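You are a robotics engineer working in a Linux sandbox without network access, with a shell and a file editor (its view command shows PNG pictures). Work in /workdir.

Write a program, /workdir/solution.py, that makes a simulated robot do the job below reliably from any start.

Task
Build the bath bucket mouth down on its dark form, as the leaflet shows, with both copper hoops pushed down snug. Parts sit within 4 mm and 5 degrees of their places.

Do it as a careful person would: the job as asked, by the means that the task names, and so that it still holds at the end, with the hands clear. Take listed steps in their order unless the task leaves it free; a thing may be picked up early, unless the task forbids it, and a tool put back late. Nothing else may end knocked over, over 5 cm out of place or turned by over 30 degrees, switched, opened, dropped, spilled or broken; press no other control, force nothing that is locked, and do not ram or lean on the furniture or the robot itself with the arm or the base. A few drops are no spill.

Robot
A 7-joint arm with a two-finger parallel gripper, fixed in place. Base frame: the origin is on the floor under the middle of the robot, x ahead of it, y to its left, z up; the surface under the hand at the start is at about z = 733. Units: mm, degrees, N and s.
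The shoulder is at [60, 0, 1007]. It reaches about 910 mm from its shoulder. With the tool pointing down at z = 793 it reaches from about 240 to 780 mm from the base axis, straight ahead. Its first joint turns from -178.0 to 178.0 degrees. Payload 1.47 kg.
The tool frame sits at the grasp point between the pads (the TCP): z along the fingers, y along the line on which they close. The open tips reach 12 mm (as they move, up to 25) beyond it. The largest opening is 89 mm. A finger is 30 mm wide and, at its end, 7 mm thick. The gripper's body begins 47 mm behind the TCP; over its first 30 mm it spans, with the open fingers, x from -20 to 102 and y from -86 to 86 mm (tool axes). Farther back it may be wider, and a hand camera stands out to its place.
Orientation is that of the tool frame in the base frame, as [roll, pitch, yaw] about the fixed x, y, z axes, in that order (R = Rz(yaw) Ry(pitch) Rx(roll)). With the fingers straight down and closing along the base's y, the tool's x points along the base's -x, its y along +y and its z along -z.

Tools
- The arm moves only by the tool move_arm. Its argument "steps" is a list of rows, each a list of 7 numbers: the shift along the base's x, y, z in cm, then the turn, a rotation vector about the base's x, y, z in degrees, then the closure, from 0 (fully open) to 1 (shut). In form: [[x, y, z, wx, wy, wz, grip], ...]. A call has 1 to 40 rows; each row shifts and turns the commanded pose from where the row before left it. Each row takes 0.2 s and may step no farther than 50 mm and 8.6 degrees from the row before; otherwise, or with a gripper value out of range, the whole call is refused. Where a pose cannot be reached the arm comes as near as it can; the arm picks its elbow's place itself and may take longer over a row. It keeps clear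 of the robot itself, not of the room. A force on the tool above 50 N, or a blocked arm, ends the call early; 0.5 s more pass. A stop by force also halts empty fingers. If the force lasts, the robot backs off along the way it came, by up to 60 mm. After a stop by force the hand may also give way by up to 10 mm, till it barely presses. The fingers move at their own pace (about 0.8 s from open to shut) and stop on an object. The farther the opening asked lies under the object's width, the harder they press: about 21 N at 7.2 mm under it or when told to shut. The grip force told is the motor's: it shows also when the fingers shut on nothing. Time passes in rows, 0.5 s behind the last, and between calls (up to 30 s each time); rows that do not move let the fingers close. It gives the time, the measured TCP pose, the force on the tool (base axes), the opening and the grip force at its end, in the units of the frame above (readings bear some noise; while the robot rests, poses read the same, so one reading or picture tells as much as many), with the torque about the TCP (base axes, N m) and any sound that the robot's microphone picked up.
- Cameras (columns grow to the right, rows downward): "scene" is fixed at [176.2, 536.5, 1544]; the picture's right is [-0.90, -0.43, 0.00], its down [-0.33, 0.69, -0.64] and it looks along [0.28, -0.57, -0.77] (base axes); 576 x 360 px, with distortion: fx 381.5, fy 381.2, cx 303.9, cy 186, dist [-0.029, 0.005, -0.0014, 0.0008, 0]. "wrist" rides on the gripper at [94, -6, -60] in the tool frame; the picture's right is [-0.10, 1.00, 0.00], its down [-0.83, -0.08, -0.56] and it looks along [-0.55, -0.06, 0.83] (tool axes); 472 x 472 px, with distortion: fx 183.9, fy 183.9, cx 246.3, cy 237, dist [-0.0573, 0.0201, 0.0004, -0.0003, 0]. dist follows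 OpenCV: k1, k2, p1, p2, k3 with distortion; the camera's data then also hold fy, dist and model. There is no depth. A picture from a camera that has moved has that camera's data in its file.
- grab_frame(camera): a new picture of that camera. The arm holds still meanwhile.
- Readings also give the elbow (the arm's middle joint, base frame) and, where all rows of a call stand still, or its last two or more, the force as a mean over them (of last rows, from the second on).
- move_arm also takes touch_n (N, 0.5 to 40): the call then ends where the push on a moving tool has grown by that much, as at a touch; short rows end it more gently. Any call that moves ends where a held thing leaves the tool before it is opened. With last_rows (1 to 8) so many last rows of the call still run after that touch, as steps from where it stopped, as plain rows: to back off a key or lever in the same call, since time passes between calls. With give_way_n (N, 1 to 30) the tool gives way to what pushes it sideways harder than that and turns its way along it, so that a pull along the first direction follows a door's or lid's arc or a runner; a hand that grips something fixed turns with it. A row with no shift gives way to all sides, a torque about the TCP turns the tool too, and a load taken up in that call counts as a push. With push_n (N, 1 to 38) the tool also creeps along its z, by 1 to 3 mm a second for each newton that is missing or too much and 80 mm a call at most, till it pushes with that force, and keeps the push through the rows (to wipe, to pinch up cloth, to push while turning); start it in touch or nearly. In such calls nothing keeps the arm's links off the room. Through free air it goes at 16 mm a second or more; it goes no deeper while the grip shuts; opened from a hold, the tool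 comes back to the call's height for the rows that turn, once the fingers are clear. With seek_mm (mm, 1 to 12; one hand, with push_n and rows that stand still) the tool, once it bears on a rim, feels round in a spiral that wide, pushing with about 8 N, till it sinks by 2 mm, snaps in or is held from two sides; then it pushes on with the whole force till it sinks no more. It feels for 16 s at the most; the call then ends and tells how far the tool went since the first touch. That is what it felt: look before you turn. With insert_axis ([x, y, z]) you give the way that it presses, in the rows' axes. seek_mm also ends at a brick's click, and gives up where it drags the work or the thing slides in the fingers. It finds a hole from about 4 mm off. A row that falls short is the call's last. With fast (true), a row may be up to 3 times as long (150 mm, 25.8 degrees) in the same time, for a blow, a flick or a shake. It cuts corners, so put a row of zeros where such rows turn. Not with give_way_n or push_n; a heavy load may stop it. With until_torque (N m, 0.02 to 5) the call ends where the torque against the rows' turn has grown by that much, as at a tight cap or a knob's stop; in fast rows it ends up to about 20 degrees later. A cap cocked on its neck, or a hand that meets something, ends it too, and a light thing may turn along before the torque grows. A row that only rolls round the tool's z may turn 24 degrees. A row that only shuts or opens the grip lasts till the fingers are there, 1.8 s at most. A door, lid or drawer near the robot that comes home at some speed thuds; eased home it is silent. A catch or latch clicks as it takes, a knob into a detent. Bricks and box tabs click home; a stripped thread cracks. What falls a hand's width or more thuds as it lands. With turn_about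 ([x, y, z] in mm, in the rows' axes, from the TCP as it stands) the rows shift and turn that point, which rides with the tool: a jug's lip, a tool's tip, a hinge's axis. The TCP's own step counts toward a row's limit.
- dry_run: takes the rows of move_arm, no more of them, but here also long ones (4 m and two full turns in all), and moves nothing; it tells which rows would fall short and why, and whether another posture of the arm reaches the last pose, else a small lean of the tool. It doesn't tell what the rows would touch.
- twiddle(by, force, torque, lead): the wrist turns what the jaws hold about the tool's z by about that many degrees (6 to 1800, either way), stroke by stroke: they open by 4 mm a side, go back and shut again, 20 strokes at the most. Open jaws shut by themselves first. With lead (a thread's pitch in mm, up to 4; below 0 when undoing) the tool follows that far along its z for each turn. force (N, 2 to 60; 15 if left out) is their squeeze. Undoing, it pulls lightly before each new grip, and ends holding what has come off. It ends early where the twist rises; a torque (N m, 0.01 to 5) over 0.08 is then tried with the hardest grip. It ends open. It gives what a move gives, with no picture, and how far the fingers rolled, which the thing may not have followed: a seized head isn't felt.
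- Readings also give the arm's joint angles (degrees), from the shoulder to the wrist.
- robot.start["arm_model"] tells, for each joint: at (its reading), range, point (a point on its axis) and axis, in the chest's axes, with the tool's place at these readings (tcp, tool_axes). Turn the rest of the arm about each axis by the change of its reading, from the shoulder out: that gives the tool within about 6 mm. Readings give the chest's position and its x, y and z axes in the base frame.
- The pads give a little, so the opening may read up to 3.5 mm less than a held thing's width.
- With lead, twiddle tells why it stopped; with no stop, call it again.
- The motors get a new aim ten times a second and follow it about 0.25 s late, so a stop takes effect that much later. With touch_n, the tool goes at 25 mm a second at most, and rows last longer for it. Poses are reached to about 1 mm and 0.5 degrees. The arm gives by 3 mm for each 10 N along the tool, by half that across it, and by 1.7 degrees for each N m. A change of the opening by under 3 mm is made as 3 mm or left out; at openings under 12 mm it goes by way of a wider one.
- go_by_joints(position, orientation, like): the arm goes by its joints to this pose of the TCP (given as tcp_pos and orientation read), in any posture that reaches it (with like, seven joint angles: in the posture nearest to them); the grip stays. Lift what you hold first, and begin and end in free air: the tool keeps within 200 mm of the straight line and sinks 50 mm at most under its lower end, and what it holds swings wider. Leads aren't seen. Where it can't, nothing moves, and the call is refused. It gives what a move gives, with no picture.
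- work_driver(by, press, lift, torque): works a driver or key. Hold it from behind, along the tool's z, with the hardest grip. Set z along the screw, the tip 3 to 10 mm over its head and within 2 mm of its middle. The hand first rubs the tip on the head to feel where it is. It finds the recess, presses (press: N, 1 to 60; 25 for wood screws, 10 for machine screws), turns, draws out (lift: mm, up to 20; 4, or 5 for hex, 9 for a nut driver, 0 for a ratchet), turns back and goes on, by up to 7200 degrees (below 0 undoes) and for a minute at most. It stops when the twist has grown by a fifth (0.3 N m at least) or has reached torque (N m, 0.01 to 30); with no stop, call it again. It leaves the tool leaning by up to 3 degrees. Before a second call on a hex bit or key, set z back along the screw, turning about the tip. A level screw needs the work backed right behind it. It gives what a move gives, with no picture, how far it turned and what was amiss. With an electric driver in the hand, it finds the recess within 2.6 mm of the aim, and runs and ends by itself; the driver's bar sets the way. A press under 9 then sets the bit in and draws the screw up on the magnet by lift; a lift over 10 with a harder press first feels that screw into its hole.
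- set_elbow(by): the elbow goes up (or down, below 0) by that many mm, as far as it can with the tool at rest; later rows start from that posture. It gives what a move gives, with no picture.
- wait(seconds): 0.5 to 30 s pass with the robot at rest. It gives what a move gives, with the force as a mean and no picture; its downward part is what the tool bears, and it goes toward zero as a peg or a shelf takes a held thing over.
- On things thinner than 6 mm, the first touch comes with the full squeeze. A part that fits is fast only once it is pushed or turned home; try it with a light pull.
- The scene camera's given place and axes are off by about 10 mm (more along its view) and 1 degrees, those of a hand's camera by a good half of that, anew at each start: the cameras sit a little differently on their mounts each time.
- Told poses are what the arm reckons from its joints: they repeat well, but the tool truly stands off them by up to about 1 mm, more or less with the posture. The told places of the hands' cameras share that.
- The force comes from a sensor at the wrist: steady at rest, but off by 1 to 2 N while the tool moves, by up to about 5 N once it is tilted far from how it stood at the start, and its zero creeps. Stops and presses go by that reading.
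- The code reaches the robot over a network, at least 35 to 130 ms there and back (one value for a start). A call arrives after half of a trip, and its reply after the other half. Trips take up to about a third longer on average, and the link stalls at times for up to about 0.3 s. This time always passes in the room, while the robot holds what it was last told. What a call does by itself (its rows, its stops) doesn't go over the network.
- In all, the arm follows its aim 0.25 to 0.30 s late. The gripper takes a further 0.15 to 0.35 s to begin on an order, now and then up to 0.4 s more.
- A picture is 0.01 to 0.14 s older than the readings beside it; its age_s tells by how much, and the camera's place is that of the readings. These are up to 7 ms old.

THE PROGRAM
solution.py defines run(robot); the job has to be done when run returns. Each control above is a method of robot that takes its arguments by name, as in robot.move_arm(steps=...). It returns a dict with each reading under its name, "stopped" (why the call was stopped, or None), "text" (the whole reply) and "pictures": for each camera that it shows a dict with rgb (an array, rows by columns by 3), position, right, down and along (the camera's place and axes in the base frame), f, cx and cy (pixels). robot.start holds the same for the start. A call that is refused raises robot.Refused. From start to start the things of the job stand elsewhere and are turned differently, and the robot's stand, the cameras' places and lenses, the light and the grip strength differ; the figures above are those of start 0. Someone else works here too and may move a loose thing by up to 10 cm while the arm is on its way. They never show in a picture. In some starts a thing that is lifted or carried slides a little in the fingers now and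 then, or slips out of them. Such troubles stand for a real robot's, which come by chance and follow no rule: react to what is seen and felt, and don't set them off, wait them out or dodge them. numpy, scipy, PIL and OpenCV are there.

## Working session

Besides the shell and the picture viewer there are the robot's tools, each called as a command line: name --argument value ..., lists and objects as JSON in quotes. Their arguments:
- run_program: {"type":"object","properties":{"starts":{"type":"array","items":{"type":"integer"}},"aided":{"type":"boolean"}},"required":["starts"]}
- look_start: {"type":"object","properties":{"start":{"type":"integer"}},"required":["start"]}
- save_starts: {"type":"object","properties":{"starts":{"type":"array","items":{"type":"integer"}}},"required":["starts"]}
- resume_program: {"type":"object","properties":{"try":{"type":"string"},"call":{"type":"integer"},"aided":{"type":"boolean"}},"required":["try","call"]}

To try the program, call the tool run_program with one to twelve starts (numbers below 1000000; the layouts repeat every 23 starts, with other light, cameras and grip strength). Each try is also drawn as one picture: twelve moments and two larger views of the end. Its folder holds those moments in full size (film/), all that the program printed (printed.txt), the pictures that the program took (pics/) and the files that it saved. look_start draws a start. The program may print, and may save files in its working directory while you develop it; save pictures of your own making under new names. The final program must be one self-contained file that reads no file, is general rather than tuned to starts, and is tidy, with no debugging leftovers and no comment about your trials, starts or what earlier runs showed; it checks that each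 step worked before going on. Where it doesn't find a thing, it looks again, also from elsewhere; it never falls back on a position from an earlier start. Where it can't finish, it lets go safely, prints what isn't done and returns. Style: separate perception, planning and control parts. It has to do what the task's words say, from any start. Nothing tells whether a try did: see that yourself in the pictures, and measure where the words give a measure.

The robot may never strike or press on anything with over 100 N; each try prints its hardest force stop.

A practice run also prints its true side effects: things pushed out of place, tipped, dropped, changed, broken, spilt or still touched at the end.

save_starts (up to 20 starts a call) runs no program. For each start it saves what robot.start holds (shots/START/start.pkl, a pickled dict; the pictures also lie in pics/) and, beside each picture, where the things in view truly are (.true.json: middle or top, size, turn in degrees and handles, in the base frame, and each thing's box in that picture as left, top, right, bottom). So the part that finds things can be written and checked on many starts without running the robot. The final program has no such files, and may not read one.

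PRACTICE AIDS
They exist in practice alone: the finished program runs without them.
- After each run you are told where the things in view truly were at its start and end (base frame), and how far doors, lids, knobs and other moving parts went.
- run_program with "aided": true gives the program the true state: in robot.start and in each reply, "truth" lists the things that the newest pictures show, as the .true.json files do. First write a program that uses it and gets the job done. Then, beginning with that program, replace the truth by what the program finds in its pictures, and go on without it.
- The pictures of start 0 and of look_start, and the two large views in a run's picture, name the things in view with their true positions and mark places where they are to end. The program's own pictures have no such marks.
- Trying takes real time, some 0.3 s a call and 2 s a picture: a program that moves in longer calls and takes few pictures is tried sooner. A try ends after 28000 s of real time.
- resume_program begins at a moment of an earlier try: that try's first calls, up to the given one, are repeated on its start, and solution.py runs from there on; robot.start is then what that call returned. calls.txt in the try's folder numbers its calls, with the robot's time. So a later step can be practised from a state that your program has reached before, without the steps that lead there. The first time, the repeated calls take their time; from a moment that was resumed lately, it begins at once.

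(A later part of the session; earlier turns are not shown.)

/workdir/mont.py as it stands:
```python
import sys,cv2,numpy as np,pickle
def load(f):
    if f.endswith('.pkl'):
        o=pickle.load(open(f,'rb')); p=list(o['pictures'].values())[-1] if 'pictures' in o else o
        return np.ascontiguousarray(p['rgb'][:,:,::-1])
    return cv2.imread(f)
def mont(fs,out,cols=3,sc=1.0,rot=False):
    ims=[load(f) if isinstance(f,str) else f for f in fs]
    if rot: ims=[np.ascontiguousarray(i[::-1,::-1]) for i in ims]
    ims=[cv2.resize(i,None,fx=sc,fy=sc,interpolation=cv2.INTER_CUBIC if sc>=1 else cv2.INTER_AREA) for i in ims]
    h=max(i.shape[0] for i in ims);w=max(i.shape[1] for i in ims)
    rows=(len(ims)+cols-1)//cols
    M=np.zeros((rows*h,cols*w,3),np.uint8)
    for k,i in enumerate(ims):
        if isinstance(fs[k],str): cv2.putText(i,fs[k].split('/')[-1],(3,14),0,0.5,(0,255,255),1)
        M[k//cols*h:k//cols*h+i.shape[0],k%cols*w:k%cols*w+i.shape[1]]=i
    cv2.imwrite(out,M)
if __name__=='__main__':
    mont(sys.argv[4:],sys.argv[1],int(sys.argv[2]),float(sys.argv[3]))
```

```bash
cd /workdir && cat src/40_space.py src/60_scout.py
```

```text
# ======================================================================================
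# Planning: reach and clearance
# ======================================================================================

LIFT = 36.0
HOVER = 6.0
ARM_RADIUS = 60.0


class Kinematics:
    """The arm's joints, from the model that the robot tells."""

    def __init__(self, start):
        model = start["arm_model"]
        chest = shift(*start["chest position"])
        chest[:3, :3] = np.transpose(start["chest axes"])
        self.rest = np.array(model["at"])
        self.low, self.high = np.transpose(model["range"])
        self.points = apply(chest, model["point"])
        self.axes = unit(model["axis"] @ chest[:3, :3].T)
        self.tool = chest @ frame(model["tcp"], model["tool_axes"][2], x=model["tool_axes"][0])
        self.shoulder = self.points[0]
        self.span = np.linalg.norm(self.points[[3, 5]] - self.points[[0, 3]], axis=1).sum()
        wrist = apply(inverse(self.tool), self.points[5])
        self.wrist_offset, self.wrist_depth = np.hypot(*wrist[:2]), -wrist[2]

    def bearing(self, point):
        return heading(point - self.shoulder)

    def forward(self, joints):
        """The tool's pose, and a point on and the direction of each joint's axis."""
        spin, offset = np.eye(3), np.zeros(3)
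        points, axes = np.empty((7, 3)), np.empty((7, 3))
        for k, angle in enumerate(np.radians(joints - self.rest)):
            points[k], axes[k] = spin @ self.points[k] + offset, spin @ self.axes[k]
            spin = spin @ cv2.Rodrigues(self.axes[k] * angle)[0]
            offset = points[k] - spin @ self.points[k]
        pose = shift(*offset)
        pose[:3, :3] = spin
        return pose @ self.tool, points, axes

    def solve(self, pose, joints, elbow_up=False, spare=5.0):
        """The joints nearest to the given ones that reach the pose with some way to spare, or None."""
        joints = np.array(joints, float)
        for _ in range(25):
            now, points, axes = self.forward(joints)
            error = np.r_[(pose[:3, 3] - now[:3, 3]) / 300, cv2.Rodrigues(pose[:3, :3] @ now[:3, :3].T)[0].ravel()]
            if np.abs(error).max() < 0.002:
                joints[6] = wrap(joints[6]) if elbow_up else joints[6]
                bent = np.linalg.norm(points[5] - self.shoulder) < self.span - spare
                within = np.minimum(joints - self.low, self.high - joints).min() > spare
                return joints if bent and within else None
            jacobian = np.vstack([np.cross(axes, now[:3, 3] - points).T / 300, axes.T])
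            jacobian[:, 2] *= not elbow_up
            step = jacobian.T @ np.linalg.solve(jacobian @ jacobian.T + 0.001 * np.eye(6), error)
            joints += np.degrees(step / max(1, np.abs(step).max() / 0.5))
        return None

    def may_reach(self, pose):
        x, y, z = (self.shoulder - pose[:3, 3]) @ pose[:3, :3]
        return np.hypot(np.hypot(x, y) - self.wrist_offset, z + self.wrist_depth) < self.span

    def posture(self, pose):
        """The joints that reach the pose with the elbow up, or None."""
        if not self.may_reach(pose):
            return None
        seed = np.array([self.bearing(apply(pose, (0, 0, -self.wrist_depth))), 15, 0, 110, 0, 60, 0.0])
        now = self.forward(seed)[0]
        now = turn(*unit(np.cross(now[:3, 2], pose[:3, 2])) * angle_between(now[:3, 2], pose[:3, 2])) @ now
        seed[6] = heading(pose[:3, 0] @ now[:3, :3])
        return self.solve(pose, seed, elbow_up=True)

    def follow(self, poses, joints=None, spare=5.0):
        """The joints at the end of straight moves through the poses, or None."""
        joints = self.posture(poses[0]) if joints is None else joints
        for a, b in zip(poses, poses[1:]):
            for pose in between(a, b, 60, 15):
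                if joints is not None:
                    joints = self.solve(pose, joints, spare=spare)
        return joints

    def sweep(self, start, goal):
        """The joints and the tool's poses on the way as all joints turn evenly."""
        count = int(np.abs((goal - start) * [3, 3, 2, 3, 2, 2, 1]).max() / 10) + 3
        return [(joints, self.forward(joints)[0]) for joints in np.linspace(start, goal, count)]

    def forearm(self, joints):
        """Points along the middle of the arm from the elbow to the wrist."""
        tool, points, _ = self.forward(joints)
        return np.vstack([np.linspace(points[3], points[5], 8), apply(tool, [0, 0, -self.wrist_depth])])


class Hand:
    """The shape of the gripper with its camera and wrist."""

    def __init__(self, camera):
        x, y, z = camera
        self.fixed = [((20, x + 20), (y - 22, y + 22), (z - 50, z + 13)), ((-40, 40), (-40, 40), (-290, -175))]
        self.shapes = {}

    def at(self, pose, gap):
        gap = round(gap)
        if gap not in self.shapes:
            boxes = [box(*ranges, spacing=40) for ranges in hand_boxes(gap) + self.fixed]
            self.shapes[gap] = sum(boxes[1:], boxes[0])
        return Thing(self.shapes[gap], pose)


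class Space:
    """The things that a move has to keep clear of."""

    def __init__(self, things):
        self.things = list(things)
        self.centres = np.array([thing.centre for thing in self.things])
        self.radii = np.array([thing.shape.radius for thing in self.things])
        self.cloud = np.vstack([apply(thing.pose, thing.shape.edges[:, 0]) for thing in self.things])

    def clearance(self, body, limit=10.0):
        """The room between a body and the things, up to the limit."""
        near = np.linalg.norm(self.centres - body.centre, axis=1) < self.radii + body.shape.radius + limit
        corners = body.corners
        return min([body.distance(self.cloud, limit).min()]
                   + [self.things[k].distance(corners, limit).min() for k in np.flatnonzero(near)])

    def distance(self, points, limit=10.0):
        return min(thing.distance(points, limit).min() for thing in self.things)


class Planner:
    """Checks moves for reach and clearance. A load is a thing whose pose is given in the tool's frame."""

    def __init__(self, start, camera):
        self.kinematics, self.hand = Kinematics(start), Hand(camera)

    def downward(self, point, twist, pitch=0.0):
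        """The tool pointing down at a point, its camera turned by the twist from the far side."""
        return (shift(*point) @ turn(0, 0, self.kinematics.bearing(point) - twist) @ turn(180, 0, 0)
                @ turn(0, pitch, 0))

    def room(self, space, pose, gap, load=None, limit=10.0):
        bodies = [self.hand.at(pose, gap)] + ([Thing(load.shape, pose @ load.pose)] if load else [])
        return min(space.clearance(body, limit) for body in bodies)

    def is_clear(self, space, poses, gap, load=None, margin=2.0, step=15.0):
        """Whether straight moves through the poses keep the margin."""
        way = [poses[0]] + [pose for a, b in zip(poses, poses[1:]) for pose in between(a, b, step, 10)]
        return all(self.room(space, pose, gap, load, margin + 1) >= margin for pose in way)

    def arm_is_clear(self, space, joints):
        return joints is not None and space.distance(self.kinematics.forearm(joints), ARM_RADIUS) >= ARM_RADIUS

    def upright(self, space, tips, across):
        """The shut hand pointing down with its tips at a point, and the fingers' width along a direction."""
        for x in (across, -across):
            pose = frame(tips + fingertip(0) * UP, -UP, x=x)
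            joints = self.kinematics.follow([moved(pose, LIFT * UP), pose])
            if self.room(space, pose, 0) > 0 and self.arm_is_clear(space, joints):
                return pose
        raise Trouble("the fingers have no room to push")

    def can_hover(self, space, pose):
        """Whether the open hand can be at this pose with room to spare."""
        return self.room(space, pose, WIDE_OPEN, limit=25) > 22 and self.arm_is_clear(space, self.kinematics.posture(pose))

    def raised(self, pose, height):
        """The pose lifted to the height, and drawn in as far as the reach asks for."""
        lift = max(height - pose[2, 3], 0)
        for share in (0, 0.25, 0.6):
            above = moved(pose, lift * (UP - share * level(self.kinematics.bearing(pose[:3, 3]))))
            if lift == 0 or self.kinematics.posture(above) is not None:
                break
        return above

    def stops(self, start, goal):
        """The joints at which a swing has to stop over so that the tool does not sag on its way."""
        first, middle, last = (self.kinematics.forward(q)[0] for q in (start, (start + goal) / 2, goal))
        sag = (first[:3, 3] + last[:3, 3]) / 2 - middle[:3, 3]
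        if sag[2] < 40 and np.linalg.norm(sag) < 170:
            return [goal]
        joints = self.kinematics.solve(moved(middle, max(sag[2], 0) * UP), (start + goal) / 2)
        joints = (start + goal) / 2 if joints is None else joints
        return self.stops(start, joints) + self.stops(joints, goal)

    def swing_is_clear(self, space, start, goal, gap, load):
        return all(self.room(space, pose, gap, load, 25) > 20 and self.arm_is_clear(space, joints)
                   for joints, pose in self.kinematics.sweep(start, goal))

    def route(self, space, start, joints, goal, gap, load):
        """The pose to rise to, and the joints to swing through from there to above the goal."""
        margins = [self.room(space, pose, gap, load, 6.0) - 1.5 for pose in (start, goal)]
        for height in min(start[2, 3], goal[2, 3]) + np.arange(0, 450 * (margins[1] > -2), 30):
            first, last = self.raised(start, height), self.raised(goal, height)
            ends = self.kinematics.follow([start, first], joints, -2), self.kinematics.posture(last)
            if ends[0] is not None and ends[1] is not None:
                stops = self.stops(*ends)
                if (all(self.swing_is_clear(space, *leg, gap, load) for leg in zip([ends[0]] + stops, stops))
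                        and self.is_clear(space, [start, first], gap, load, margins[0])
                        and self.is_clear(space, [last, goal], gap, load, margins[1])):
                    return first, stops
        raise Trouble("there is no free way to a pose")


# ======================================================================================
# Control: looking round and getting about
# ======================================================================================

SURVEY_PASSES = ((-60, 230, -130, 5), (70, 210, 0, 30), (40, 220, 120, 15))
SURVEY_SIDES = (-350, -175, 0, 190, 380)
FORM_SIDES = (-150, -90, -30, 30, 90, 150)


class Scout:
    """The arm with what it knows of its bench."""

    def __init__(self, robot):
        self.arm = Arm(robot)
        self.planner = Planner(robot.start, self.arm.mount[:3, 3])
        self.kinematics = self.planner.kinematics
        self.bench = self.load = None

    def swing(self, joints):
        self.arm.swing([pose for _, pose in self.kinematics.sweep(self.arm.joints, joints)], joints)

    def travel(self, goal):
        """Goes to a pose in free air, over everything on the bench."""
        arm = self.arm
        above, stops = self.planner.route(Space(self.bench.others()), arm.pose, arm.joints, goal, arm.gap, self.load)
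        if above[2, 3] > arm.pose[2, 3] + 1:
            arm.move(above)
        for joints in stops:
            self.swing(joints)
        arm.move(goal, step=20)

    def viewpoint(self, point, twist, pitch):
        """The downward pose at the point, drawn in as far as the reach asks for."""
        inward = -level(self.kinematics.bearing(point))
        for way in (*range(0, 200, 20), -40, -80, -120):
            pose = self.planner.downward(point + way * inward, twist, pitch)
            if self.kinematics.posture(pose) is not None:
                return pose
        raise Trouble("a viewpoint is out of reach")

    def look_from(self, pose):
        self.travel(pose)
        return self.arm.look()

    def look_from_above(self, point):
        self.swing(self.kinematics.posture(self.viewpoint(point, 0, 15)))
        self.arm.rest()
        return self.arm.look()

    def look_round(self, point=None):
        """Views from three sides, of the whole bench or of the surroundings of a point."""
        views, board, sides = [], self.bench.board, SURVEY_SIDES
        if point is not None:
            sides = np.clip(apply(inverse(board), point)[1], -270, 300) + np.array([-90, 90])
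        for x, height, twist, pitch in SURVEY_PASSES[::1 if self.arm.joints[6] < 0 else -1]:
            views += [self.look_from(self.viewpoint(apply(board, (x, y, height)), twist, pitch)) for y in sides]
            sides = sides[::-1]
        return views

    def beside_form(self, side, radius, height):
        """The tool pointing down beside the form's axis, its camera outward; side 0 is the far one."""
        centre = self.bench.board[:3, 3]
        outward = level(self.kinematics.bearing(centre) - side)
        return frame(centre + radius * outward + height * UP, -UP, x=outward)

    def look_at_form(self):
        """Slanting views of what stands on the form, from all round and between the open fingers."""
        space, views = Space(self.bench.others()), []
        for side in FORM_SIDES[::1 if self.arm.joints[6] < 0 else -1]:
            poses = (self.beside_form(side, radius, 175) for radius in (130, 100, 70, 40))
            for pose in itertools.islice((pose for pose in poses if self.planner.can_hover(space, pose)), 1):
                self.travel(pose)
                if not views:
                    self.arm.grip(WIDE_OPEN)
                views.append(self.arm.look())
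        if len(views) < 3:
            raise Trouble("there is no room to look at the form")
        return views

    def look_closely(self, pose):
        """Views from beside a pose and from the pose itself, where the hand stays."""
        space, arm = Space(self.bench.others()), self.arm
        for back, aside in itertools.product((20, 50, 90), (45, -45)):
            way = [pose @ shift(0, aside, -back), pose @ shift(0, 0, -back), pose]
            if (self.planner.is_clear(space, way[:2], arm.gap, margin=8)
                    and self.planner.is_clear(space, way[1:], arm.gap, margin=0)
                    and self.planner.arm_is_clear(space, self.kinematics.follow(way))):
                first = self.look_from(way[0])
                arm.move(*way[1:], step=20)
                return [first, arm.look()]
        return self.look_round(pose[:3, 3]) + [self.look_from(pose)]

    def find_bench(self):
        """Finds the board, calibrates the camera on it and finds all parts."""
        arm = self.arm
        views = [View(picture, np.eye(4), camera_pose(picture), arm.pose, arm.gap)
                 for picture in arm.robot.start["pictures"].values()]
        height = self.kinematics.shoulder[2] - 268
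        for bearings in ((), (-40, 20, 80), (140, -100)):
            views += [self.look_from_above(480 * level(bearing) + (height + 400) * UP) for bearing in bearings]
            board = find_board(views, height)
            overview = [self.look_from_above(apply(board, (-40, y, 340))) for y in (150, -150)]
            views += overview
            self.bench = Bench(Kit(1.0), find_board(views, height))
            close = overview + self.look_round()
            kit, board, score = calibrate(close, self.bench.board)
            if score > 0.38:
                self.bench = Bench(kit, board)
                self.feel_height()
                self.bench.survey(close)
                return
        raise Trouble("the work board was not found")

    def feel_height(self):
        """Touches the form's top, and corrects the heights that the camera tells."""
        arm, kit, board = self.arm, self.bench.kit, self.bench.board
        contact = self.planner.downward(apply(board, (0, 0, kit.deck + fingertip(0))), arm.joints[6] / 2)
        self.travel(moved(contact, 130 * UP))
        arm.grip(0)
        arm.move(moved(contact, 6 * UP))
        if arm.touch(moved(contact, -7 * UP), force=3, step=0.7) < 1.5:
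            raise Trouble("the form was not felt where it was seen")
        error = arm.pose[2, 3] - contact[2, 3] + 0.3
        arm.mount[2, 3] -= error
        self.bench = Bench(kit, moved(board, error * UP))
        arm.move(moved(contact, 130 * UP))
```

```bash
cd /workdir && cat src/61_handler.py src/50_arm.py; cut -c1-170 runs/035_start25/trace.txt | tail -50
```

```text
# ======================================================================================
# Control: handling parts
# ======================================================================================


class Handler(Scout):
    """Carries out transfers and pushes. `job` is the transfer of the part in the hand."""

    def __init__(self, robot):
        super().__init__(robot)
        self.strategy = self.job = self.just_seen = None

    def reach_in(self, pose):
        """Goes the last bit of the way to a part, and gives up if the fingers meet something."""
        start = self.arm.pose
        if self.arm.touch(pose, force=8, step=4) > 3:
            self.arm.move(start, step=15)
            raise Trouble("the fingers met something on their way in")
        self.arm.move(pose)

    def pick(self, move):
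        """Has a close look at the part, grips it and lifts it. Tells whether the plan still held."""
        arm = self.arm
        arm.grip(move.grasp.opening)
        if move.part is self.just_seen:
            self.travel(move.grasp.before)
        else:
            self.just_seen = self.bench.find_again(self.look_closely(move.grasp.before), move.part)
            before, move = arm.pose, self.strategy.again(move, self.just_seen)
            if move is None or max(map(np.linalg.norm, difference(before, move.grasp.before))) > 25:
                return False
            arm.opening = move.grasp.opening
            arm.move(move.grasp.before, step=15)
        self.just_seen = None
        self.strategy.failed_at.append(move.grasp.pose)
        self.reach_in(move.grasp.pose)
        self.bench.loose.remove(move.part)
        self.job, self.load = move, Thing(move.part.shape, inverse(move.grasp.pose) @ move.part.pose)
        self.close_on(move.grasp)
        self.pull_free(move.lift)
        self.check_grip()
        self.strategy.failed_at.pop()
        return True

    def pull_free(self, lift):
        """Lifts the load gently. Where it binds, the hand gives way sideways and tries again."""
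        arm = self.arm
        height = arm.pose[2, 3] + lift[2]
        for _ in range(3):
            if arm.touch(moved(arm.pose, lift * (height - arm.pose[2, 3]) / lift[2]), force=10, step=4) < 10:
                return
            arm.move_by(0.2 * arm.rest() * (1, 1, 0))
        raise Trouble("a part did not come free")

    def close_on(self, grasp):
        """Shuts the fingers; again a little higher if they catch on the support."""
        arm = self.arm
        arm.grip(0)
        for height in (1.2, 2.4):
            if arm.gap > grasp.grip.width + 3.5:
                arm.grip(grasp.opening)
                arm.move(moved(grasp.pose, height * UP))
                arm.grip(0)
        self.check_grip()

    def is_holding(self):
        width = self.job.grasp.grip.width
        return self.arm.gap > max(width - 5, width / 3)

    def check_grip(self):
        if not self.is_holding():
            raise Trouble("the part is not between the fingers")
        if self.arm.gap > self.job.grasp.grip.width + 4:
            raise Trouble("the fingers hold something other than was meant")

    def check_load(self):
        """Looks how the part sits in the hand by now."""
        self.check_grip()
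        load, score = fit_load(self.arm.look(), self.load)
        if score < 0.35:
            raise Trouble("the part in the hand is not seen where it should be")
        self.load = load

    def tool_for(self, place, offset=(0, 0, 0)):
        return moved(place @ inverse(self.load.pose), offset)

    def bring_over(self, place, offset):
        """Carries the load to near its place, and makes sure that it can be set down as it sits in the hand."""
        self.travel(self.tool_for(place, offset))
        self.check_load()
        if self.planner.room(Space(self.bench.others()), self.tool_for(place), self.arm.gap) < 0:
            raise Trouble("the part has slid too far in the fingers")

    def insert(self, place, depth, outward):
        """Lowers a stave's foot into a groove of this depth, coming from a little outward."""
        arm, across = self.arm, unit(place[:3, 0] * (1, 1, 0))
        self.bring_over(place, (depth + 25) * UP + 2 * outward * across)
        for error in (0, 0, -1.2, 1.2, -2.4, 2.4):
            entry = moved(place, (depth + 4) * UP + error * across)
            if arm.touch(self.tool_for(entry, outward * across), self.tool_for(entry), force=4, step=4) < 2.5:
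                self.check_load()
                arm.settle(self.tool_for(entry), step=3)
                if arm.touch(self.tool_for(entry, -(depth + 5) * UP), force=5, step=1.5) < 6:
                    self.check_grip()
                    return
            arm.move_by(10 * UP + outward * across, step=8)
            self.check_load()
        raise Trouble("a stave's foot did not go into its groove")

    def release(self, spare=14):
        """Opens the fingers and draws them off the part. Gives the part as it was left."""
        arm = self.arm
        part = Thing(self.load.shape, arm.pose @ self.load.pose)
        arm.grip(self.job.grasp.grip.width + spare)
        self.job = self.load = None
        arm.move(arm.pose @ shift(0, 0, -30), step=10)
        return part

    def put_aside(self, move):
        """Stands a stave in a slot, or lays it flat."""
        if move.place[2, 2] > 0.5:
            self.insert(move.place, self.bench.kit.slot_height, 0)
        else:
            self.bring_over(move.place, 30 * UP)
            self.arm.move(self.tool_for(move.place), step=10)
            self.arm.touch(self.tool_for(move.place, (1 - HOVER) * UP), force=3)
        self.bench.loose.append(self.release())

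    def push(self, move):
        """Has a close look at a lying stave, pushes it if it is still there, and finds it again."""
        arm, bench, part = self.arm, self.bench, move.part
        arm.grip(move.opening)
        above = moved(move.way[0], LIFT * UP)
        if part is not self.just_seen:
            self.just_seen = bench.find_again(self.look_round(part.centre), part)
            return
        self.strategy.pushed_from.append(part)
        self.travel(above)
        self.reach_in(move.way[0])
        arm.touch(*move.way[1:], force=7, step=6)
        arm.move_by(RUN_UP * unit(difference(move.way[-1], move.way[-2])[0]))
        arm.touch(moved(arm.pose, 20 * UP), force=8, step=5)
        guesses = [bench.settled(Thing(part.shape, pose)).moved(0 * UP, spin * UP)
                   for pose in move.track[1::2] for spin in (0, 12, -12, 25, -25)]
        self.just_seen = bench.find_again(self.look_round(guesses[-1].centre), part, guesses)

    def poise(self, tips, across):
        """Brings the shut fingertips to a point from above, and gives the tool's pose there."""
        pose = self.planner.upright(Space(self.bench.others()), tips, across)
        if self.arm.opening:
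            self.arm.grip(0)
        self.travel(moved(pose, 15 * UP))
        self.reach_in(pose)
        return pose

    def let_go(self):
        """Puts back what the hand holds, or else sets it down where it is, and opens the fingers."""
        arm, job = self.arm, self.job
        if job and self.is_holding():
            goal = job.grasp.pose
            try:
                if max(map(np.linalg.norm, difference(arm.pose, goal))) > LIFT + 5:
                    self.travel(moved(goal, job.lift))
            except Trouble:
                goal = moved(arm.pose, (self.bench.table_height - arm.pose[2, 3]) * UP)
            arm.touch(goal, force=5, step=3)
            self.bench.loose.append(self.release(job.grasp.opening - job.grasp.grip.width))
        self.job = self.load = self.just_seen = None


# ======================================================================================
# Control: the arm
# ======================================================================================


def camera_pose(picture):
    return frame(picture["position"], picture["along"], x=picture["right"])


class Arm:
    """Moves and readings. Each move starts from the measured pose, so errors do not add up."""

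    def __init__(self, robot):
        self.robot = robot
        self.note(robot.start)
        self.opening = self.gap
        self.mount = inverse(self.pose) @ camera_pose(robot.start["pictures"]["wrist"])

    def note(self, reply):
        self.pose, self.joints = pose_of(reply), np.array(reply["joint angles"])
        self.gap, self.force = reply["finger_gap"], np.array(reply["force"])
        self.stopped = reply.get("stopped")

    def row(self, offset=(0, 0, 0), spin=(0, 0, 0)):
        closure = np.clip(1 - self.opening / WIDE_OPEN, 0, 1)
        return [float(value) for value in (*np.divide(offset, 10), *spin, closure)]

    def run_rows(self, rows, **options):
        for first in range(0, len(rows), 40):
            self.note(self.robot.move_arm(steps=rows[first:first + 40], **options))
            if self.stopped:
                break

    def rows_through(self, poses, step, step_angle=8.0):
        way = [self.pose]
        for pose in poses:
            way += between(way[-1], pose, step, step_angle)
        return [self.row(*difference(a, b)) for a, b in zip(way, way[1:])]

    def move(self, *poses, step=40.0):
        """Goes straight through the poses, so many mm a row."""
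        self.run_rows(self.rows_through(poses, step) + [self.row()])
        if self.stopped:
            raise Trouble(f"a move was stopped: {self.stopped}")

    def move_by(self, offset, step=40.0):
        self.move(moved(self.pose, offset), step=step)

    def settle(self, pose, step=40.0):
        """Goes to the pose, and makes up for what it falls short by."""
        self.move(pose, step=step)
        offset, spin = difference(self.pose, pose)
        if np.linalg.norm(offset) > 0.3 or np.linalg.norm(spin) > 0.15:
            self.move(pose)
        if np.linalg.norm(difference(self.pose, pose)[0]) > 3:
            raise Trouble("the arm fell short of a pose")

    def touch(self, *poses, force, step=2.0):
        """Goes through the poses until the push has grown by the force. Tells how far short it stayed."""
        self.run_rows(self.rows_through(poses, step), touch_n=force)
        return float(np.linalg.norm(difference(self.pose, poses[-1])[0]))

    def rest(self):
        """Holds still for a steady reading of the force."""
        self.run_rows([self.row()] * 2)
        return self.force

    def grip(self, opening):
        self.opening = opening
        self.run_rows([self.row()] * 2)

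    def swing(self, way, joints):
        """Goes to the joints, or else straight through the poses that they lead along."""
        angles = Rotation.from_matrix(way[-1][:3, :3]).as_euler("xyz", degrees=True)
        try:
            self.note(self.robot.go_by_joints(position=way[-1][:3, 3].tolist(), orientation=angles.tolist(),
                                              like=joints.tolist()))
        except self.robot.Refused:
            self.move(*way)
        if self.stopped:
            raise Trouble(f"a move was stopped: {self.stopped}")

    def look(self):
        picture = self.robot.grab_frame(camera="wrist")["pictures"]["wrist"]
        return View(picture, self.pose, self.mount, self.pose, self.gap)


 252   365   band 0.03 h 48.5 [-0.5  0. ]
 252   365   review 6 [] 3 0.62 r 0.19 t -0.13 max [0.3 0.7 0.2]
 252   365 survey 3 ['[-100 -348    8] h-36 x-0.0 z1.0', '[-59 267   9] h111 x0.0 z1.0', '[-124 -177    5] h84 x-1.0 z0.0', '[ 64 387  16] h-89 x0.9 z0.2', '[ -28 -191   
 252   365 STEP stave 3
 252   365  pick [ 107 -318   51] h91 x0.1 z1.0 c0 -> [-42 -76  62] h61 x0.1 z1.0
 258   400   seen 0.69 [-0.4  0.3 -0.1] [-0. -0. -0.] [ 107 -318   51] h91 x0.1 z1.0
 263   408  picked True 10.5 10.45 [ 0.1  0.5 -1. ]
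 263   408 TROUBLE there is no free way to a pose
 264   410   touch 5 19.15 [ 0.3  0.5 -0.1] stopped in row 9: the force on
 312   457   board [0. 0. 0.] [0. 0. 0.]
 331   479   band 0.03 h 1.0 [-2.5  1. ]
 331   479   band 0.03 h 51.5 [-2.5  1. ]
 331   479   review 6 [] 3 0.63 r 0.19 t -0.1 max [0.5 0.6 0.1]
 331   479 survey 3 ['[-100 -348    8] h-67 x-0.0 z1.0', '[-59 267   9] h116 x0.0 z1.0', '[-124 -176    6] h84 x-1.0 z0.0', '[ 64 387  16] h-89 x0.9 z0.2', '[ -28 -191   
 331   479 STEP stave 3
 331   479  pick [ 106 -241   51] h92 x0.1 z1.0 c0 -> [-42 -76  62] h61 x0.1 z1.0
 337   514   seen 0.65 [-0.3 -0.2 -0. ] [ 0.  -0.5 -0.5] [ 106 -241   51] h92 x0.1 z1.0
 342   522  picked True 10.5 10.45 [ 0.5  0.5 -1.1]
 342   522 TROUBLE there is no free way to a pose
 391   578   board [0. 0. 0.] [0. 0. 0.]
 410   598   band 0.03 h -2.0 [-0.5  0. ]
 410   598   band 0.03 h 48.5 [-0.5  0. ]
 410   598   review 6 [] 3 0.63 r 0.22 t -0.17 max [0.4 0.8 0.1]
 410   598 survey 3 ['[-100 -348    9] h14 x-0.0 z1.0', '[-59 267   9] h111 x0.0 z1.0', '[-124 -176    5] h84 x-1.0 z-0.0', '[ 64 387  16] h-89 x0.9 z0.2', '[ -28 -191   
 410   598 STEP stave 3
 410   598  pick [ 106 -241   51] h92 x0.1 z1.0 c0 -> [-42 -76  62] h61 x0.1 z1.0
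 416   633   seen 0.67 [-0.2 -0.1 -0.2] [-0.  -0.4 -0.3] [ 106 -240   51] h91 x0.1 z1.0
 421   641  picked True 10.5 10.45 [ 0.4  0.4 -1. ]
 421   641 TROUBLE there is no free way to a pose
 470   699   board [0. 0. 0.] [0. 0. 0.]
 489   720   band 0.03 h -2.5 [-0.5 -0.5]
 489   720   band 0.03 h 48.0 [-0.5 -0.5]
 489   720   review 6 [] 3 0.63 r 0.01 t -0.32 max [0.5 0.9 0.1]
 489   720 survey 3 ['[-100 -348    8] h12 x-0.0 z1.0', '[-59 267   9] h121 x0.0 z1.0', '[-123 -176    5] h84 x-1.0 z0.0', '[ 64 387  16] h-89 x0.9 z0.2', '[ -28 -191    
 489   720 STEP stave 3
 489   720  pick [106 318  51] h-94 x0.1 z1.0 c0 -> [-42 -76  62] h61 x0.1 z1.0
 495   753   seen 0.78 [-0.2  0.2 -0.2] [ 0.5 -0.1 -0.2] [106 318  51] h-91 x0.1 z1.0
 500   761  picked True 10.5 10.45 [ 1.1  0.8 -0.4]
 500   761 TROUBLE there is no free way to a pose
 549   818   board [0. 0. 0.] [0. 0. 0.]
 568   838   band 0.03 h -2.0 [-0.5  0. ]
 568   838   band 0.03 h 48.0 [-0.5  0. ]
 568   838   review 6 [] 3 0.62 r 0.04 t -0.05 max [0.5 0.6 0.1]
 568   838 survey 3 ['[-100 -348    9] h-0 x-0.0 z1.0', '[-59 267   9] h122 x0.0 z1.0', '[-124 -177    5] h84 x-1.0 z0.0', '[ 64 387  16] h-89 x0.9 z0.2', '[ -28 -191    
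 568   838 STEP stave 3
 568   838  pick [106 318  51] h-93 x0.1 z1.0 c0 -> [-42 -76  62] h61 x0.1 z1.0
 574   874   seen 0.78 [-0.1  0.3 -0.2] [ 0.4  0.1 -0.2] [106 318  51] h-91 x0.1 z1.0
 576   878   touch 8 1.07 [ 1.2  0.5 -0.4] 
 579   882  picked True 10.5 10.45 [ 1.2  0.5 -0.8]
 579   882 TROUBLE there is no free way to a pose
```

```bash
cd /workdir && cat lib.py; cat src/42_plans.py; head -60 runs/035_start25/trace.txt | cut -c1-170; ls runs/035_start25
```

```text
import os; os.environ['OPENBLAS_NUM_THREADS']='1'
import glob,pickle,sys,time
for _f in sorted(glob.glob('/workdir/src/*.py')): exec(compile(open(_f).read(),_f,'exec'))
from truth import truth
from mont import mont
np.set_printoptions(precision=2,suppress=True,linewidth=200); cv2.setNumThreads(1)
def load_views(d,mount=None,names=None):
    L=[l for l in pickle.load(open(f'{d}/log.pkl','rb')) if l['cam']=='wrist' and (names is None or l['name'] in names)]
    if mount is None:
        m=np.mean([inverse(l['pose'])@frame(l['pic']['position'],l['pic']['along'],x=l['pic']['right']) for l in L],0); mount=frame(m[:3,3],m[:3,2],x=m[:3,0])
    return [View(l['pic'],l['pose'],mount,l['pose'],l['gap']) for l in L]
def draw(v,things,others=(),sc=2,centre=None,size=120,gamma=.8):
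    x,y,w,h=0,0,*v.size
    if centre is not None:
        x,y=np.clip(v.project(np.array(centre,float))-size/2,0,v.size-size).astype(int); w=h=size
    im=cv2.resize((255*(v.rgb[y:y+h,x:x+w,::-1]/255.)**gamma).astype(np.uint8),None,fx=sc,fy=sc,interpolation=cv2.INTER_CUBIC)
    for k,t in enumerate(things):
        for p in (v.project(visible_edges(v,t,[o for o in others if o is not t])[0])-[x,y]+.5)*sc-.5: cv2.circle(im,tuple(np.int32(np.round(p))),1,[(255,0,0),(0,160,0),(255,0,255),(0,0,255)][k%4],-1)
    return im
def survey(i):
    d=f'/workdir/runs/006_start{i}'; s,B,m=pickle.load(open(d+'/cal.pkl','rb')); return Kit(s),B,load_views(d,m)
SUR=[0,1,2,4,5,6,8,10,12,16,22]
def eul(T): return Rotation.from_matrix(T[:3,:3]).as_euler('xyz',degrees=True)
def top(bench,extra=(),sc=.75,org=(330,620),size=(560,1080)):
    im=np.full((int(size[0]*sc),int(size[1]*sc),3),30,np.uint8); Bi=inverse(bench.board)
    def pix(P): P=apply(Bi,P); return np.int32(np.c_[(org[1]-P[:,1])*sc,(org[0]-P[:,0])*sc]*16)
    for ts,c in ((bench.fixtures[1:],(110,110,110)),([t for t in (bench.leaflet,bench.basket) if t],(0,0,255)),(bench.built.values(),(0,200,0)),(bench.loose,(0,220,255)),(extra,(255,200,0))):
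        for t in ts:
            for h in t.shape.hulls: cv2.polylines(im,[cv2.convexHull(pix(apply(t.pose,h.corners)))],True,c,1,cv2.LINE_AA,4)
            if t.shape is bench.kit.stave and abs(t.pose[2,2])<.9: cv2.circle(im,tuple(int(x) for x in pix(apply(t.pose,[(0,0,40)]))[0]//16),4,c,-1 if t.pose[2,0]>0 else 1)
    return im
def report(bench,T):
    out=[]
    for t in bench.loose:
        name={bench.kit.stave:'stave',bench.kit.bottom:'bottom',bench.kit.hoops[0]:'large',bench.kit.hoops[1]:'small'}[t.shape]
        c=[x for x in T if name in x['name']]
        x=min(c,key=lambda x:np.linalg.norm(x['centre']-t.centre)) if c else dict(centre=[0,0,0],tilt=0); e=np.linalg.norm(x['centre']-t.centre)
        tl=angle_between((t.pose@turn(0,LEAN,0))[:3,2],UP)
        if name!='stave': out.append(f'{name}:{t.score:.2f}:{e:.1f}')
        elif e>3 or abs(tl-x['tilt'])>2 or t.score<.65: out.append(f'!{t.score:.2f}:{e:.1f}:{x["tilt"]}/{tl:.0f}')
    return f'{len(bench.loose_of(bench.kit.stave))}/{sum("stave" in x["name"] for x in T)} '+' '.join(out)
exec(compile(open('/workdir/dev.py').read(),'dev.py','exec'))
def state(i): return unkeep(f'/workdir/runs/{"006" if i in SUR else "014"}_start{i}/state.pkl')
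def rundir(i): return f'/workdir/runs/{"006" if i in SUR else "014"}_start{i}'
def views_of(i,d): return load_views(rundir(i),d['m'])[-17:] if i not in SUR else load_views(rundir(i),d['m'])

def logged(run,lo,hi=None):
    """state and views of calls lo..hi of a run"""
    d=f'/workdir/runs/{run}'; L=pickle.load(open(d+'/log.pkl','rb')); P=sorted(glob.glob(d+'/pics/*_wrist.png'),key=lambda f:int(f.split('/')[-1].split('_')[0]))[-len(L):]
    S=sorted(glob.glob(d+'/s_*.pkl')); st,b,pl=unkeep(([f for f in S if int(f[-8:-4])<=lo] or S[:1])[-1]); V=[]
    for l,f in zip(L,P):
        if lo<=l['call']<=(hi or lo): l['pic']['rgb']=cv2.imread(f)[...,::-1].copy(); V.append(View(l['pic'],l['pose'],st['m'],l['pose'],l['gap'])); V[-1].call=l['call']; V[-1].load=l.get('load')
    return b,pl,V
# ======================================================================================
# Planning: what to do with which part
# ======================================================================================

# A part is gripped, lifted by the vector `lift` and set down at the pose `place`.
Transfer = collections.namedtuple("Transfer", "part grasp lift place")
# The fingers go along the poses of the `way`, and so push a part through the poses of the `track`.
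Push = collections.namedtuple("Push", "part opening way track")

GRIP_COSTS = (20, 32, 70)
RUN_UP = 2.5
OVERHANG = BOTTOM_DEPTH + 5


def both_ways(*values):
    return [0] + [sign * value for value in values for sign in (1, -1)]


def whereabouts(stave):
    return (*np.round(stave.centre[:2] / 20), round(heading(stave.pose[:3, 2]) / 20))


class Strategy:
    """Finds the next move for a part. Each method gives None where it sees no way."""

    def __init__(self, planner, bench):
        self.planner, self.bench, self.kit = planner, bench, bench.kit
        self.pushed_from, self.failed_at = [], []

    def failures(self, pose):
        """How often a grip at about this pose has gone wrong."""
        return sum(max(map(np.linalg.norm, difference(pose, failed))) < 9 for failed in self.failed_at)

    def way_out(self, space, part):
        """A lift that takes nothing else along."""
        least = min(space.clearance(part), 0) - 1.2
        for way in [UP] + list(unit(UP + 0.4 * level(np.arange(0, 360, 45)))):
            if all(space.clearance(part.moved(lift * way)) > least for lift in np.arange(3, LIFT, 4)):
                return LIFT * way
        return None

    def can_set_down(self, space, load, width, place):
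        planner, pose = self.planner, place @ inverse(load.pose)
        above, behind = moved(pose, LIFT * UP), pose @ shift(0, 0, -LIFT)
        return (pose[2, 2] < 0.1 and planner.is_clear(space, [pose, behind], width + 16, margin=1.5, step=LIFT)
                and planner.arm_is_clear(space, planner.kinematics.follow([above, behind, pose]))
                and planner.room(space, above, width, load) > 0)

    def transfers(self, part, grips, places, limit=np.inf, without=None):
        """The ways to take the part in one of the grips to one of the places, within a limit of cost."""
        space = Space(self.bench.others(part, without))
        lift = self.way_out(space, part)
        grips = [grip for grip in grips if grip.cost < limit and lift is not None]
        found = [grasp._replace(cost=grasp.cost + 15 * self.failures(grasp.pose))
                 for grasp in grasps(self.planner, space, part, grips)]
        found = [grasp for grasp in found if grasp.cost < limit]
        for grasp in sorted(found, key=lambda grasp: grasp.cost + 3 * grasp.cramp)[:25]:
            load = Thing(part.shape, inverse(grasp.pose) @ part.pose)
            for place in places:
                if self.can_set_down(space, load, grasp.grip.width, place):
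                    yield Transfer(part, grasp, lift, place)

    def free_places(self, part, places, least):
        """Those of the places that leave this much room to the other loose parts, the roomiest first."""
        rivals = [other for other in self.bench.loose if other is not part]
        rooms = [min([separation(Thing(part.shape, place), other, 60.0) for other in rivals], default=60)
                 for place in places]
        return [places[k] for k in np.argsort(np.negative(rooms), kind="stable") if rooms[k] > least]

    def slot_places(self, stave):
        places = [self.bench.board @ self.kit.in_slot(slot, side, 2.0) for slot in self.kit.slots for side in (1, -1)]
        return self.free_places(stave, places, 12)

    def flat_places(self, stave):
        kit, fixed = self.kit, Space(self.bench.fixtures)
        spots = [(*(kit.slots[k] + 15 * level(yaw))[:2], kit.slot_height, yaw)
                 for k in (2, 8, 3, 9, 1, 7, 4, 10) for yaw in (180, 0)]
        spots += [(*kit.slots[k][:2], kit.slot_height, yaw) for k in (2, 3, 8, 9) for yaw in (90, 270)]
        spots += itertools.product((10, -60, -130), (-190, 190, -260, -330, 330), [0], range(0, 360, 45))
        lying = shift(0, 0, kit.stave_thickness / 2) @ turn(0, 90, 0) @ turn(0, 0, 180 * (stave.pose[2, 0] > 0))
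        places = [self.bench.board @ shift(x, y, z + HOVER) @ turn(0, 0, yaw) @ lying for x, y, z, yaw in spots]
        return self.free_places(
            stave, [place for place in places if fixed.clearance(Thing(kit.stave, place)) > HOVER - 0.5], 20)

    def for_bottom(self, bottom):
        """Takes the bottom by its upper side and lays it on the form so far out that the lower finger has room."""
        poses = (bottom.pose @ turn(0, 0, spin) for spin in range(0, 360, 30))
        bottom.pose = max(poses, key=lambda pose: pose[2, 0])
        home = self.bench.places["the bottom"].pose
        places = [home @ turn(0, 0, spin) @ shift(OVERHANG, 0, 0) @ turn(flip, 0, 0)
                  for spin in range(0, 360, 30) for flip in (0, 180)]
        bearing = self.planner.kinematics.bearing(home[:3, 3])
        places.sort(key=lambda place: abs(abs(wrap(heading(-place[:3, 0]) - bearing)) - 65))
        return next(self.transfers(bottom, bottom_grips(self.kit), places), None)

    def nudge(self, offset, spin):
        """For a bottom that is off by this much: the outward normal of a side, a point on it, and how to push.

        A push through the middle shifts the bottom, and a slanting one turns it.
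        """
        home = self.bench.places["the bottom"]
        outward = max(level(heading(home.pose[:3, 0]) + np.arange(0, 360, 30)), key=lambda side: side @ offset)
        along = np.cross(UP, outward)
        point = home.centre + offset + self.kit.bottom_apothem * outward
        if np.linalg.norm(offset) < 3 and abs(spin) > 1.2:
            stroke = 2.3 * np.clip(spin, -6, 6)
            return outward, point, -abs(stroke) * outward - stroke * along
        return outward, point + np.clip(self.kit.bottom_apothem * unit(offset) @ along, -13, 13) * along, -offset

    def for_hoop(self, hoop):
        """Takes a hoop by its wall and lowers it round the bucket until the inner finger is just over the rim."""
        kit, board = self.kit, self.bench.board
        over = board @ shift(0, 0, kit.rim + HOOP_DEPTH + 2 - kit.hoop_height / 2)
        places = [over @ turn(0, 0, spin) for spin in range(0, 360, 30)]
        for limit, pose in itertools.product((1, 20), [hoop.pose @ turn(0, 0, spin) for spin in range(0, 360, 20)]):
            hoop.pose = pose
            for move in self.transfers(hoop, hoop_grips(kit, hoop), places, limit):
                return move
        return None

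    def dipped(self, move):
        """A hoop's place, tipped down about the fingertips until the hoop nearly meets the wall."""
        kit, hoop = self.kit, move.part.shape
        hinge = shift(kit.hoop_radii[kit.hoops.index(hoop)], 0, kit.hoop_height / 2 - HOOP_DEPTH)
        for dip, inward in itertools.product(np.arange(14, 0, -0.5), np.arange(0, 8, 0.25)):
            pose = move.place @ shift(-inward, 0, 0) @ hinge @ turn(0, -dip, 0) @ inverse(hinge)
            x, y, z = apply(inverse(self.bench.board) @ pose, hoop.corners).T
            if (np.hypot(x, y) - kit.outer_radius(z)).min() > 1.3:
                return pose
        return move.place

    def again(self, move, part):
        """The same transfer for the part as it has been seen since."""
        return next(self.transfers(part, [move.grasp.grip], [move.place]), None)

    def to_seat(self, stave, seat):
        return next(self.transfers(stave, face_grips(self.kit), [seat]), None)

    def along_wall(self, stave, seat):
        """Takes a stave that stands beside its seat, and barely lifts it."""
        found = grasps(self.planner, Space(self.bench.others(stave)), stave, face_grips(self.kit))
        return next((Transfer(stave, grasp, 1.5 * UP, seat) for grasp in found), None)

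    def to_slot(self, stave, limit, without=None):
        """Stands a stave up in a rack, where its narrow end can be taken by the faces."""
        grips = side_grips(self.kit, stave, (14, 22, 35, 45, 55), (18, 28, 38))
        if not self.bench.is_racked(stave):
            grips += face_grips(self.kit)
        return next(self.transfers(stave, grips, self.slot_places(without or stave), limit, without), None)

    def to_flat(self, stave, limit):
        """Lays a stave down at a spot from which it can be stood up."""
        grips = side_grips(self.kit, stave, both_ways(14, 24, 35, 45, 55), both_ways(14, 28, 38))
        dead_ends = set()
        for move in self.transfers(stave, grips, self.flat_places(stave), limit):
            laid = Thing(stave.shape, move.place).moved(-HOVER * UP)
            if id(move.place) not in dead_ends and self.to_slot(laid, GRIP_COSTS[0], stave):
                return move
            dead_ends.add(id(move.place))
        return None

    def is_open(self, space, stave):
        """Whether there is a good grip on a lying stave."""
        grips = side_grips(self.kit, stave, both_ways(14, 24, 35, 45), both_ways(14, 28))
        good = grasps(self.planner, space, stave, [grip for grip in grips if grip.cost < GRIP_COSTS[0]])
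        return any(grasp.cost < GRIP_COSTS[0] for grasp in good) and self.way_out(space, stave) is not None

    def tracks(self, space, stave):
        """Where to push a lying stave, which way, and the poses that it is free to go through.

        The end that is pushed follows the finger, and the other one runs along the stave's length.
        """
        own = frame(stave.centre, UP, x=stave.pose[:3, 2])
        half, face = self.kit.stave_length / 2, np.copysign(1, stave.pose[2, 0])
        least = min(space.clearance(stave.moved(2 * UP)), 1) - 1.5

        def is_free(pose):
            part = Thing(stave.shape, moved(pose, 2 * UP))
            return self.bench.is_over_table(part.centre) and space.clearance(part) > least

        for end, slant in itertools.product((1, -1), (0, 90, -90, 45, -45)):
            ahead, aside, _ = 5 * level(slant)
            step = (own @ shift(-end * (half + ahead), 0, 0) @ turn(0, 0, end * np.degrees(aside / half / 2))
                    @ shift(end * half, 0, 0) @ inverse(own))
            if abs(slant) == 90:
                along, direction = 0.75 * end * half, np.sign(slant) * own[:3, 1]
                point = (2 if face > 0 else -5, face * np.sign(slant) * self.kit.stave_width(along) / 2, along)
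            else:
                point, direction = (4.5 * face, 0, end * half), -end * own[:3, 0]
            poses = (np.linalg.matrix_power(step, count) @ stave.pose for count in range(1, 21))
            yield apply(stave.pose, point), direction, list(itertools.takewhile(is_free, poses))

    def finger_way(self, space, start, gap, offsets, least):
        """The start shifted by the offsets for as long as the hand can follow, unless that ends too soon."""
        planner, kinematics = self.planner, self.planner.kinematics
        way = list(itertools.takewhile(lambda pose: kinematics.may_reach(pose) and planner.room(space, pose, gap, limit=2) > 0.8,
                                       (moved(start, offset) for offset in offsets)))
        if len(way) < least or not planner.is_clear(space, [way[0], moved(way[0], LIFT * UP)], gap, margin=0.8):
            return []
        joints = kinematics.posture(moved(way[0], LIFT * UP))
        for count, pose in enumerate(way):
            joints = None if joints is None else kinematics.solve(pose, joints)
            if not planner.arm_is_clear(space, joints):
                return way[:count]
        return way

    def pushes(self, space, stave):
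        """The pushes that the hand can give a lying stave."""
        for point, direction, track in self.tracks(space, stave):
            offsets = [-RUN_UP * direction] + [apply(pose @ inverse(stave.pose), point) - point for pose in track]
            counts, edge = list(range(4, len(track) + 1, 4)), frame(point, UP, x=direction)
            depths = [depth for depth in (8.5, 6, 4.5, 3) if space.distance(apply(edge, [(-5, 0, -depth)])) > 0.8]
            for gap, local in itertools.takewhile(lambda _: counts, itertools.chain(*map(pushers, depths[:2]))):
                way = self.finger_way(space, edge @ local, gap, offsets, counts[0] + 1)
                while counts and len(way) > counts[0]:
                    count = counts.pop(0)
                    yield Push(stave, gap, way[:count + 1], track[:count])

    def into_the_open(self, stave, most):
        """The first of at most so many pushes that bring a stave to where it can be gripped well."""
        space = Space(self.bench.others(stave))
        if abs(stave.pose[2, 2]) > 0.5 or self.is_open(space, stave):
            return None
        queue, seen = [(stave, [])], {whereabouts(part) for part in self.pushed_from + [stave]}
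        for part, before in itertools.islice(queue, 40):
            onward = []
            for move in sorted(self.pushes(space, part), key=lambda move: len(move.track)):
                goal, nearly = (self.bench.settled(Thing(stave.shape, move.track[k])) for k in (-1, -3))
                if self.is_open(space, goal) and self.is_open(space, nearly):
                    return (before + [move])[0]
                if whereabouts(goal) not in seen and len(before) + 1 < most:
                    seen.add(whereabouts(goal))
                    onward.append((goal, before + [move]))
            queue += onward[::-1]
        return None

    def preparations(self, staves, levels):
        """Moves that bring one of the staves nearer to standing in a rack, the safest first."""
        for limit, most in levels:
            yield from (self.to_slot(stave, limit) for stave in staves)
            yield from (self.to_flat(stave, limit) for stave in staves)
            yield from (self.into_the_open(stave, most) for stave in staves if most)

    def next_for_seat(self, seat):
        """The next move towards filling a seat. Staves that the growing wall would shut in come first."""
        bench, kit = self.bench, self.kit
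        staves = sorted(bench.loose_of(kit.stave), key=lambda stave: -stave.centre[2])
        wall = [part for part in bench.places.values() if part.shape is kit.stave]
        urgent = [stave for stave in staves if np.linalg.norm((stave.centre - bench.board[:3, 3])[:2]) < 165
                  and not self.is_open(Space(bench.fixtures + wall), stave)]
        moves = itertools.chain(
            (self.to_seat(stave, seat) for stave in urgent), self.preparations(urgent, zip(GRIP_COSTS, (0, 1))),
            (self.to_seat(stave, seat) for stave in staves), self.preparations(staves, zip(GRIP_COSTS, (0, 1, 3))))
        return next(filter(None, moves), None)


  56    74   touch 3 7.05 [-0.5  0.2  0.7] stopped in row 13: the force o
  57    76 survey 0 ['[-58 266  78] h90 x-0.9 z-0.0', '[-101 -348    7] h-148 x0.0 z1.0', '[-60 266   6] h163 x0.0 z1.0', '[ 64 387  16] h-89 x0.9 z0.2', '[-123 -177    5
  57    76 STEP the bottom
  57    76  pick [-58 266  78] h90 x1.0 z-0.0 c0 -> [-13 -22  91] h0 x0.0 z1.0
  63   111   seen 0.84 [0.3 0.1 0.3] [-0.  0.  0.] [-58 266  79] h90 x1.0 z-0.0
  68   119  picked True 9.6 9.64 [-0.2  0.2 -1.1]
  73   129   load 0.71 [-0.4  1.2  0.2] [-0.1 -0.1 -0.5]
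  76   134 STEP the bottom
  96   155   seen 0.87 [-0.3  0.1 -0.3] [-0.1  0.1 -0.3] [-12 -22  91] h-4 x0.0 z1.0
 125   192   seen 0.89 [-25.6  -0.8  -0.1] [ -0.  -0. 120.] [ 0  1 91] h39 x-0.0 z1.0
 125   192 STEP stave 1
 125   192  pick [ 107 -357   51] h94 x0.1 z1.0 c0 -> [-87  -2  62] h1 x0.1 z1.0
 131   204   seen 0.72 [-0.2 -0.1 -0. ] [-0.2  0.  -0.2] [ 106 -357   51] h92 x0.1 z1.0
 133   207   touch 8 1.11 [ 0.3  0.3 -0.4] 
 136   212  picked True 10.5 10.45 [ 0.4  0.4 -0.8]
 140   221   load 0.79 [-0.3 -0.6 -0.5] [-0.9 -0.1 -0.2]
 142   224   load 0.78 [-0. -0.  0.] [ 0.1  0.  -0.1]
 148   232 STEP stave 2
 148   232  pick [ 107 -280   51] h93 x0.1 z1.0 c0 -> [-75 -45  62] h31 x0.1 z1.0
 155   243   seen 0.74 [-0.5 -0.1  0. ] [-0.1 -0.  -0.1] [ 106 -280   51] h92 x0.1 z1.0
 160   251  picked True 10.5 10.45 [ 0.1  0.4 -0.6]
 164   261   load 0.77 [-0.3 -0.8  0.7] [-0.   0.  -0.2]
 166   264   load 0.51 [ 0.1 -0.   0.1] [-0.1  0.   0. ]
 169   268   touch 5 1.77 [-0.6  0.8  2.5] 
 172   271 STEP stave 3
 172   271  pick [ 106 -319   51] h92 x0.1 z1.0 c0 -> [-42 -76  62] h61 x0.1 z1.0
 179   283   seen 0.67 [-0.5 -0.3  0.1] [-0.1  0.  -0.2] [ 106 -318   51] h92 x0.1 z1.0
 184   291  picked True 10.5 10.45 [ 0.1  0.4 -1. ]
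 184   291 TROUBLE there is no free way to a pose
 233   344   board [0. 0. 0.] [0. 0. 0.]
 252   365   band 0.03 h -2.0 [-0.5  0. ]
 252   365   band 0.03 h 48.5 [-0.5  0. ]
 252   365   review 6 [] 3 0.62 r 0.19 t -0.13 max [0.3 0.7 0.2]
 252   365 survey 3 ['[-100 -348    8] h-36 x-0.0 z1.0', '[-59 267   9] h111 x0.0 z1.0', '[-124 -177    5] h84 x-1.0 z0.0', '[ 64 387  16] h-89 x0.9 z0.2', '[ -28 -191   
 252   365 STEP stave 3
 252   365  pick [ 107 -318   51] h91 x0.1 z1.0 c0 -> [-42 -76  62] h61 x0.1 z1.0
 258   400   seen 0.69 [-0.4  0.3 -0.1] [-0. -0. -0.] [ 107 -318   51] h91 x0.1 z1.0
 263   408  picked True 10.5 10.45 [ 0.1  0.5 -1. ]
 263   408 TROUBLE there is no free way to a pose
 264   410   touch 5 19.15 [ 0.3  0.5 -0.1] stopped in row 9: the force on
 312   457   board [0. 0. 0.] [0. 0. 0.]
 331   479   band 0.03 h 1.0 [-2.5  1. ]
 331   479   band 0.03 h 51.5 [-2.5  1. ]
 331   479   review 6 [] 3 0.63 r 0.19 t -0.1 max [0.5 0.6 0.1]
 331   479 survey 3 ['[-100 -348    8] h-67 x-0.0 z1.0', '[-59 267   9] h116 x0.0 z1.0', '[-124 -176    6] h84 x-1.0 z0.0', '[ 64 387  16] h-89 x0.9 z0.2', '[ -28 -191   
 331   479 STEP stave 3
 331   479  pick [ 106 -241   51] h92 x0.1 z1.0 c0 -> [-42 -76  62] h61 x0.1 z1.0
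 337   514   seen 0.65 [-0.3 -0.2 -0. ] [ 0.  -0.5 -0.5] [ 106 -241   51] h92 x0.1 z1.0
 342   522  picked True 10.5 10.45 [ 0.5  0.5 -1.1]
 342   522 TROUBLE there is no free way to a pose
 391   578   board [0. 0. 0.] [0. 0. 0.]
 410   598   band 0.03 h -2.0 [-0.5  0. ]
 410   598   band 0.03 h 48.5 [-0.5  0. ]
 410   598   review 6 [] 3 0.63 r 0.22 t -0.17 max [0.4 0.8 0.1]
 410   598 survey 3 ['[-100 -348    9] h14 x-0.0 z1.0', '[-59 267   9] h111 x0.0 z1.0', '[-124 -176    5] h84 x-1.0 z-0.0', '[ 64 387  16] h-89 x0.9 z0.2', '[ -28 -191   
 410   598 STEP stave 3
 410   598  pick [ 106 -241   51] h92 x0.1 z1.0 c0 -> [-42 -76  62] h61 x0.1 z1.0
 416   633   seen 0.67 [-0.2 -0.1 -0.2] [-0.  -0.4 -0.3] [ 106 -240   51] h91 x0.1 z1.0
 421   641  picked True 10.5 10.45 [ 0.4  0.4 -1. ]
 421   641 TROUBLE there is no free way to a pose
calls.txt
film
film.png
full.pkl
log.pkl
pics
printed.txt
s_0057.pkl
s_0076.pkl
s_0125.pkl
s_0148.pkl
s_0172.pkl
s_0252.pkl
s_0331.pkl
s_0410.pkl
s_0489.pkl
s_0568.pkl
solution.py
trace.txt
```

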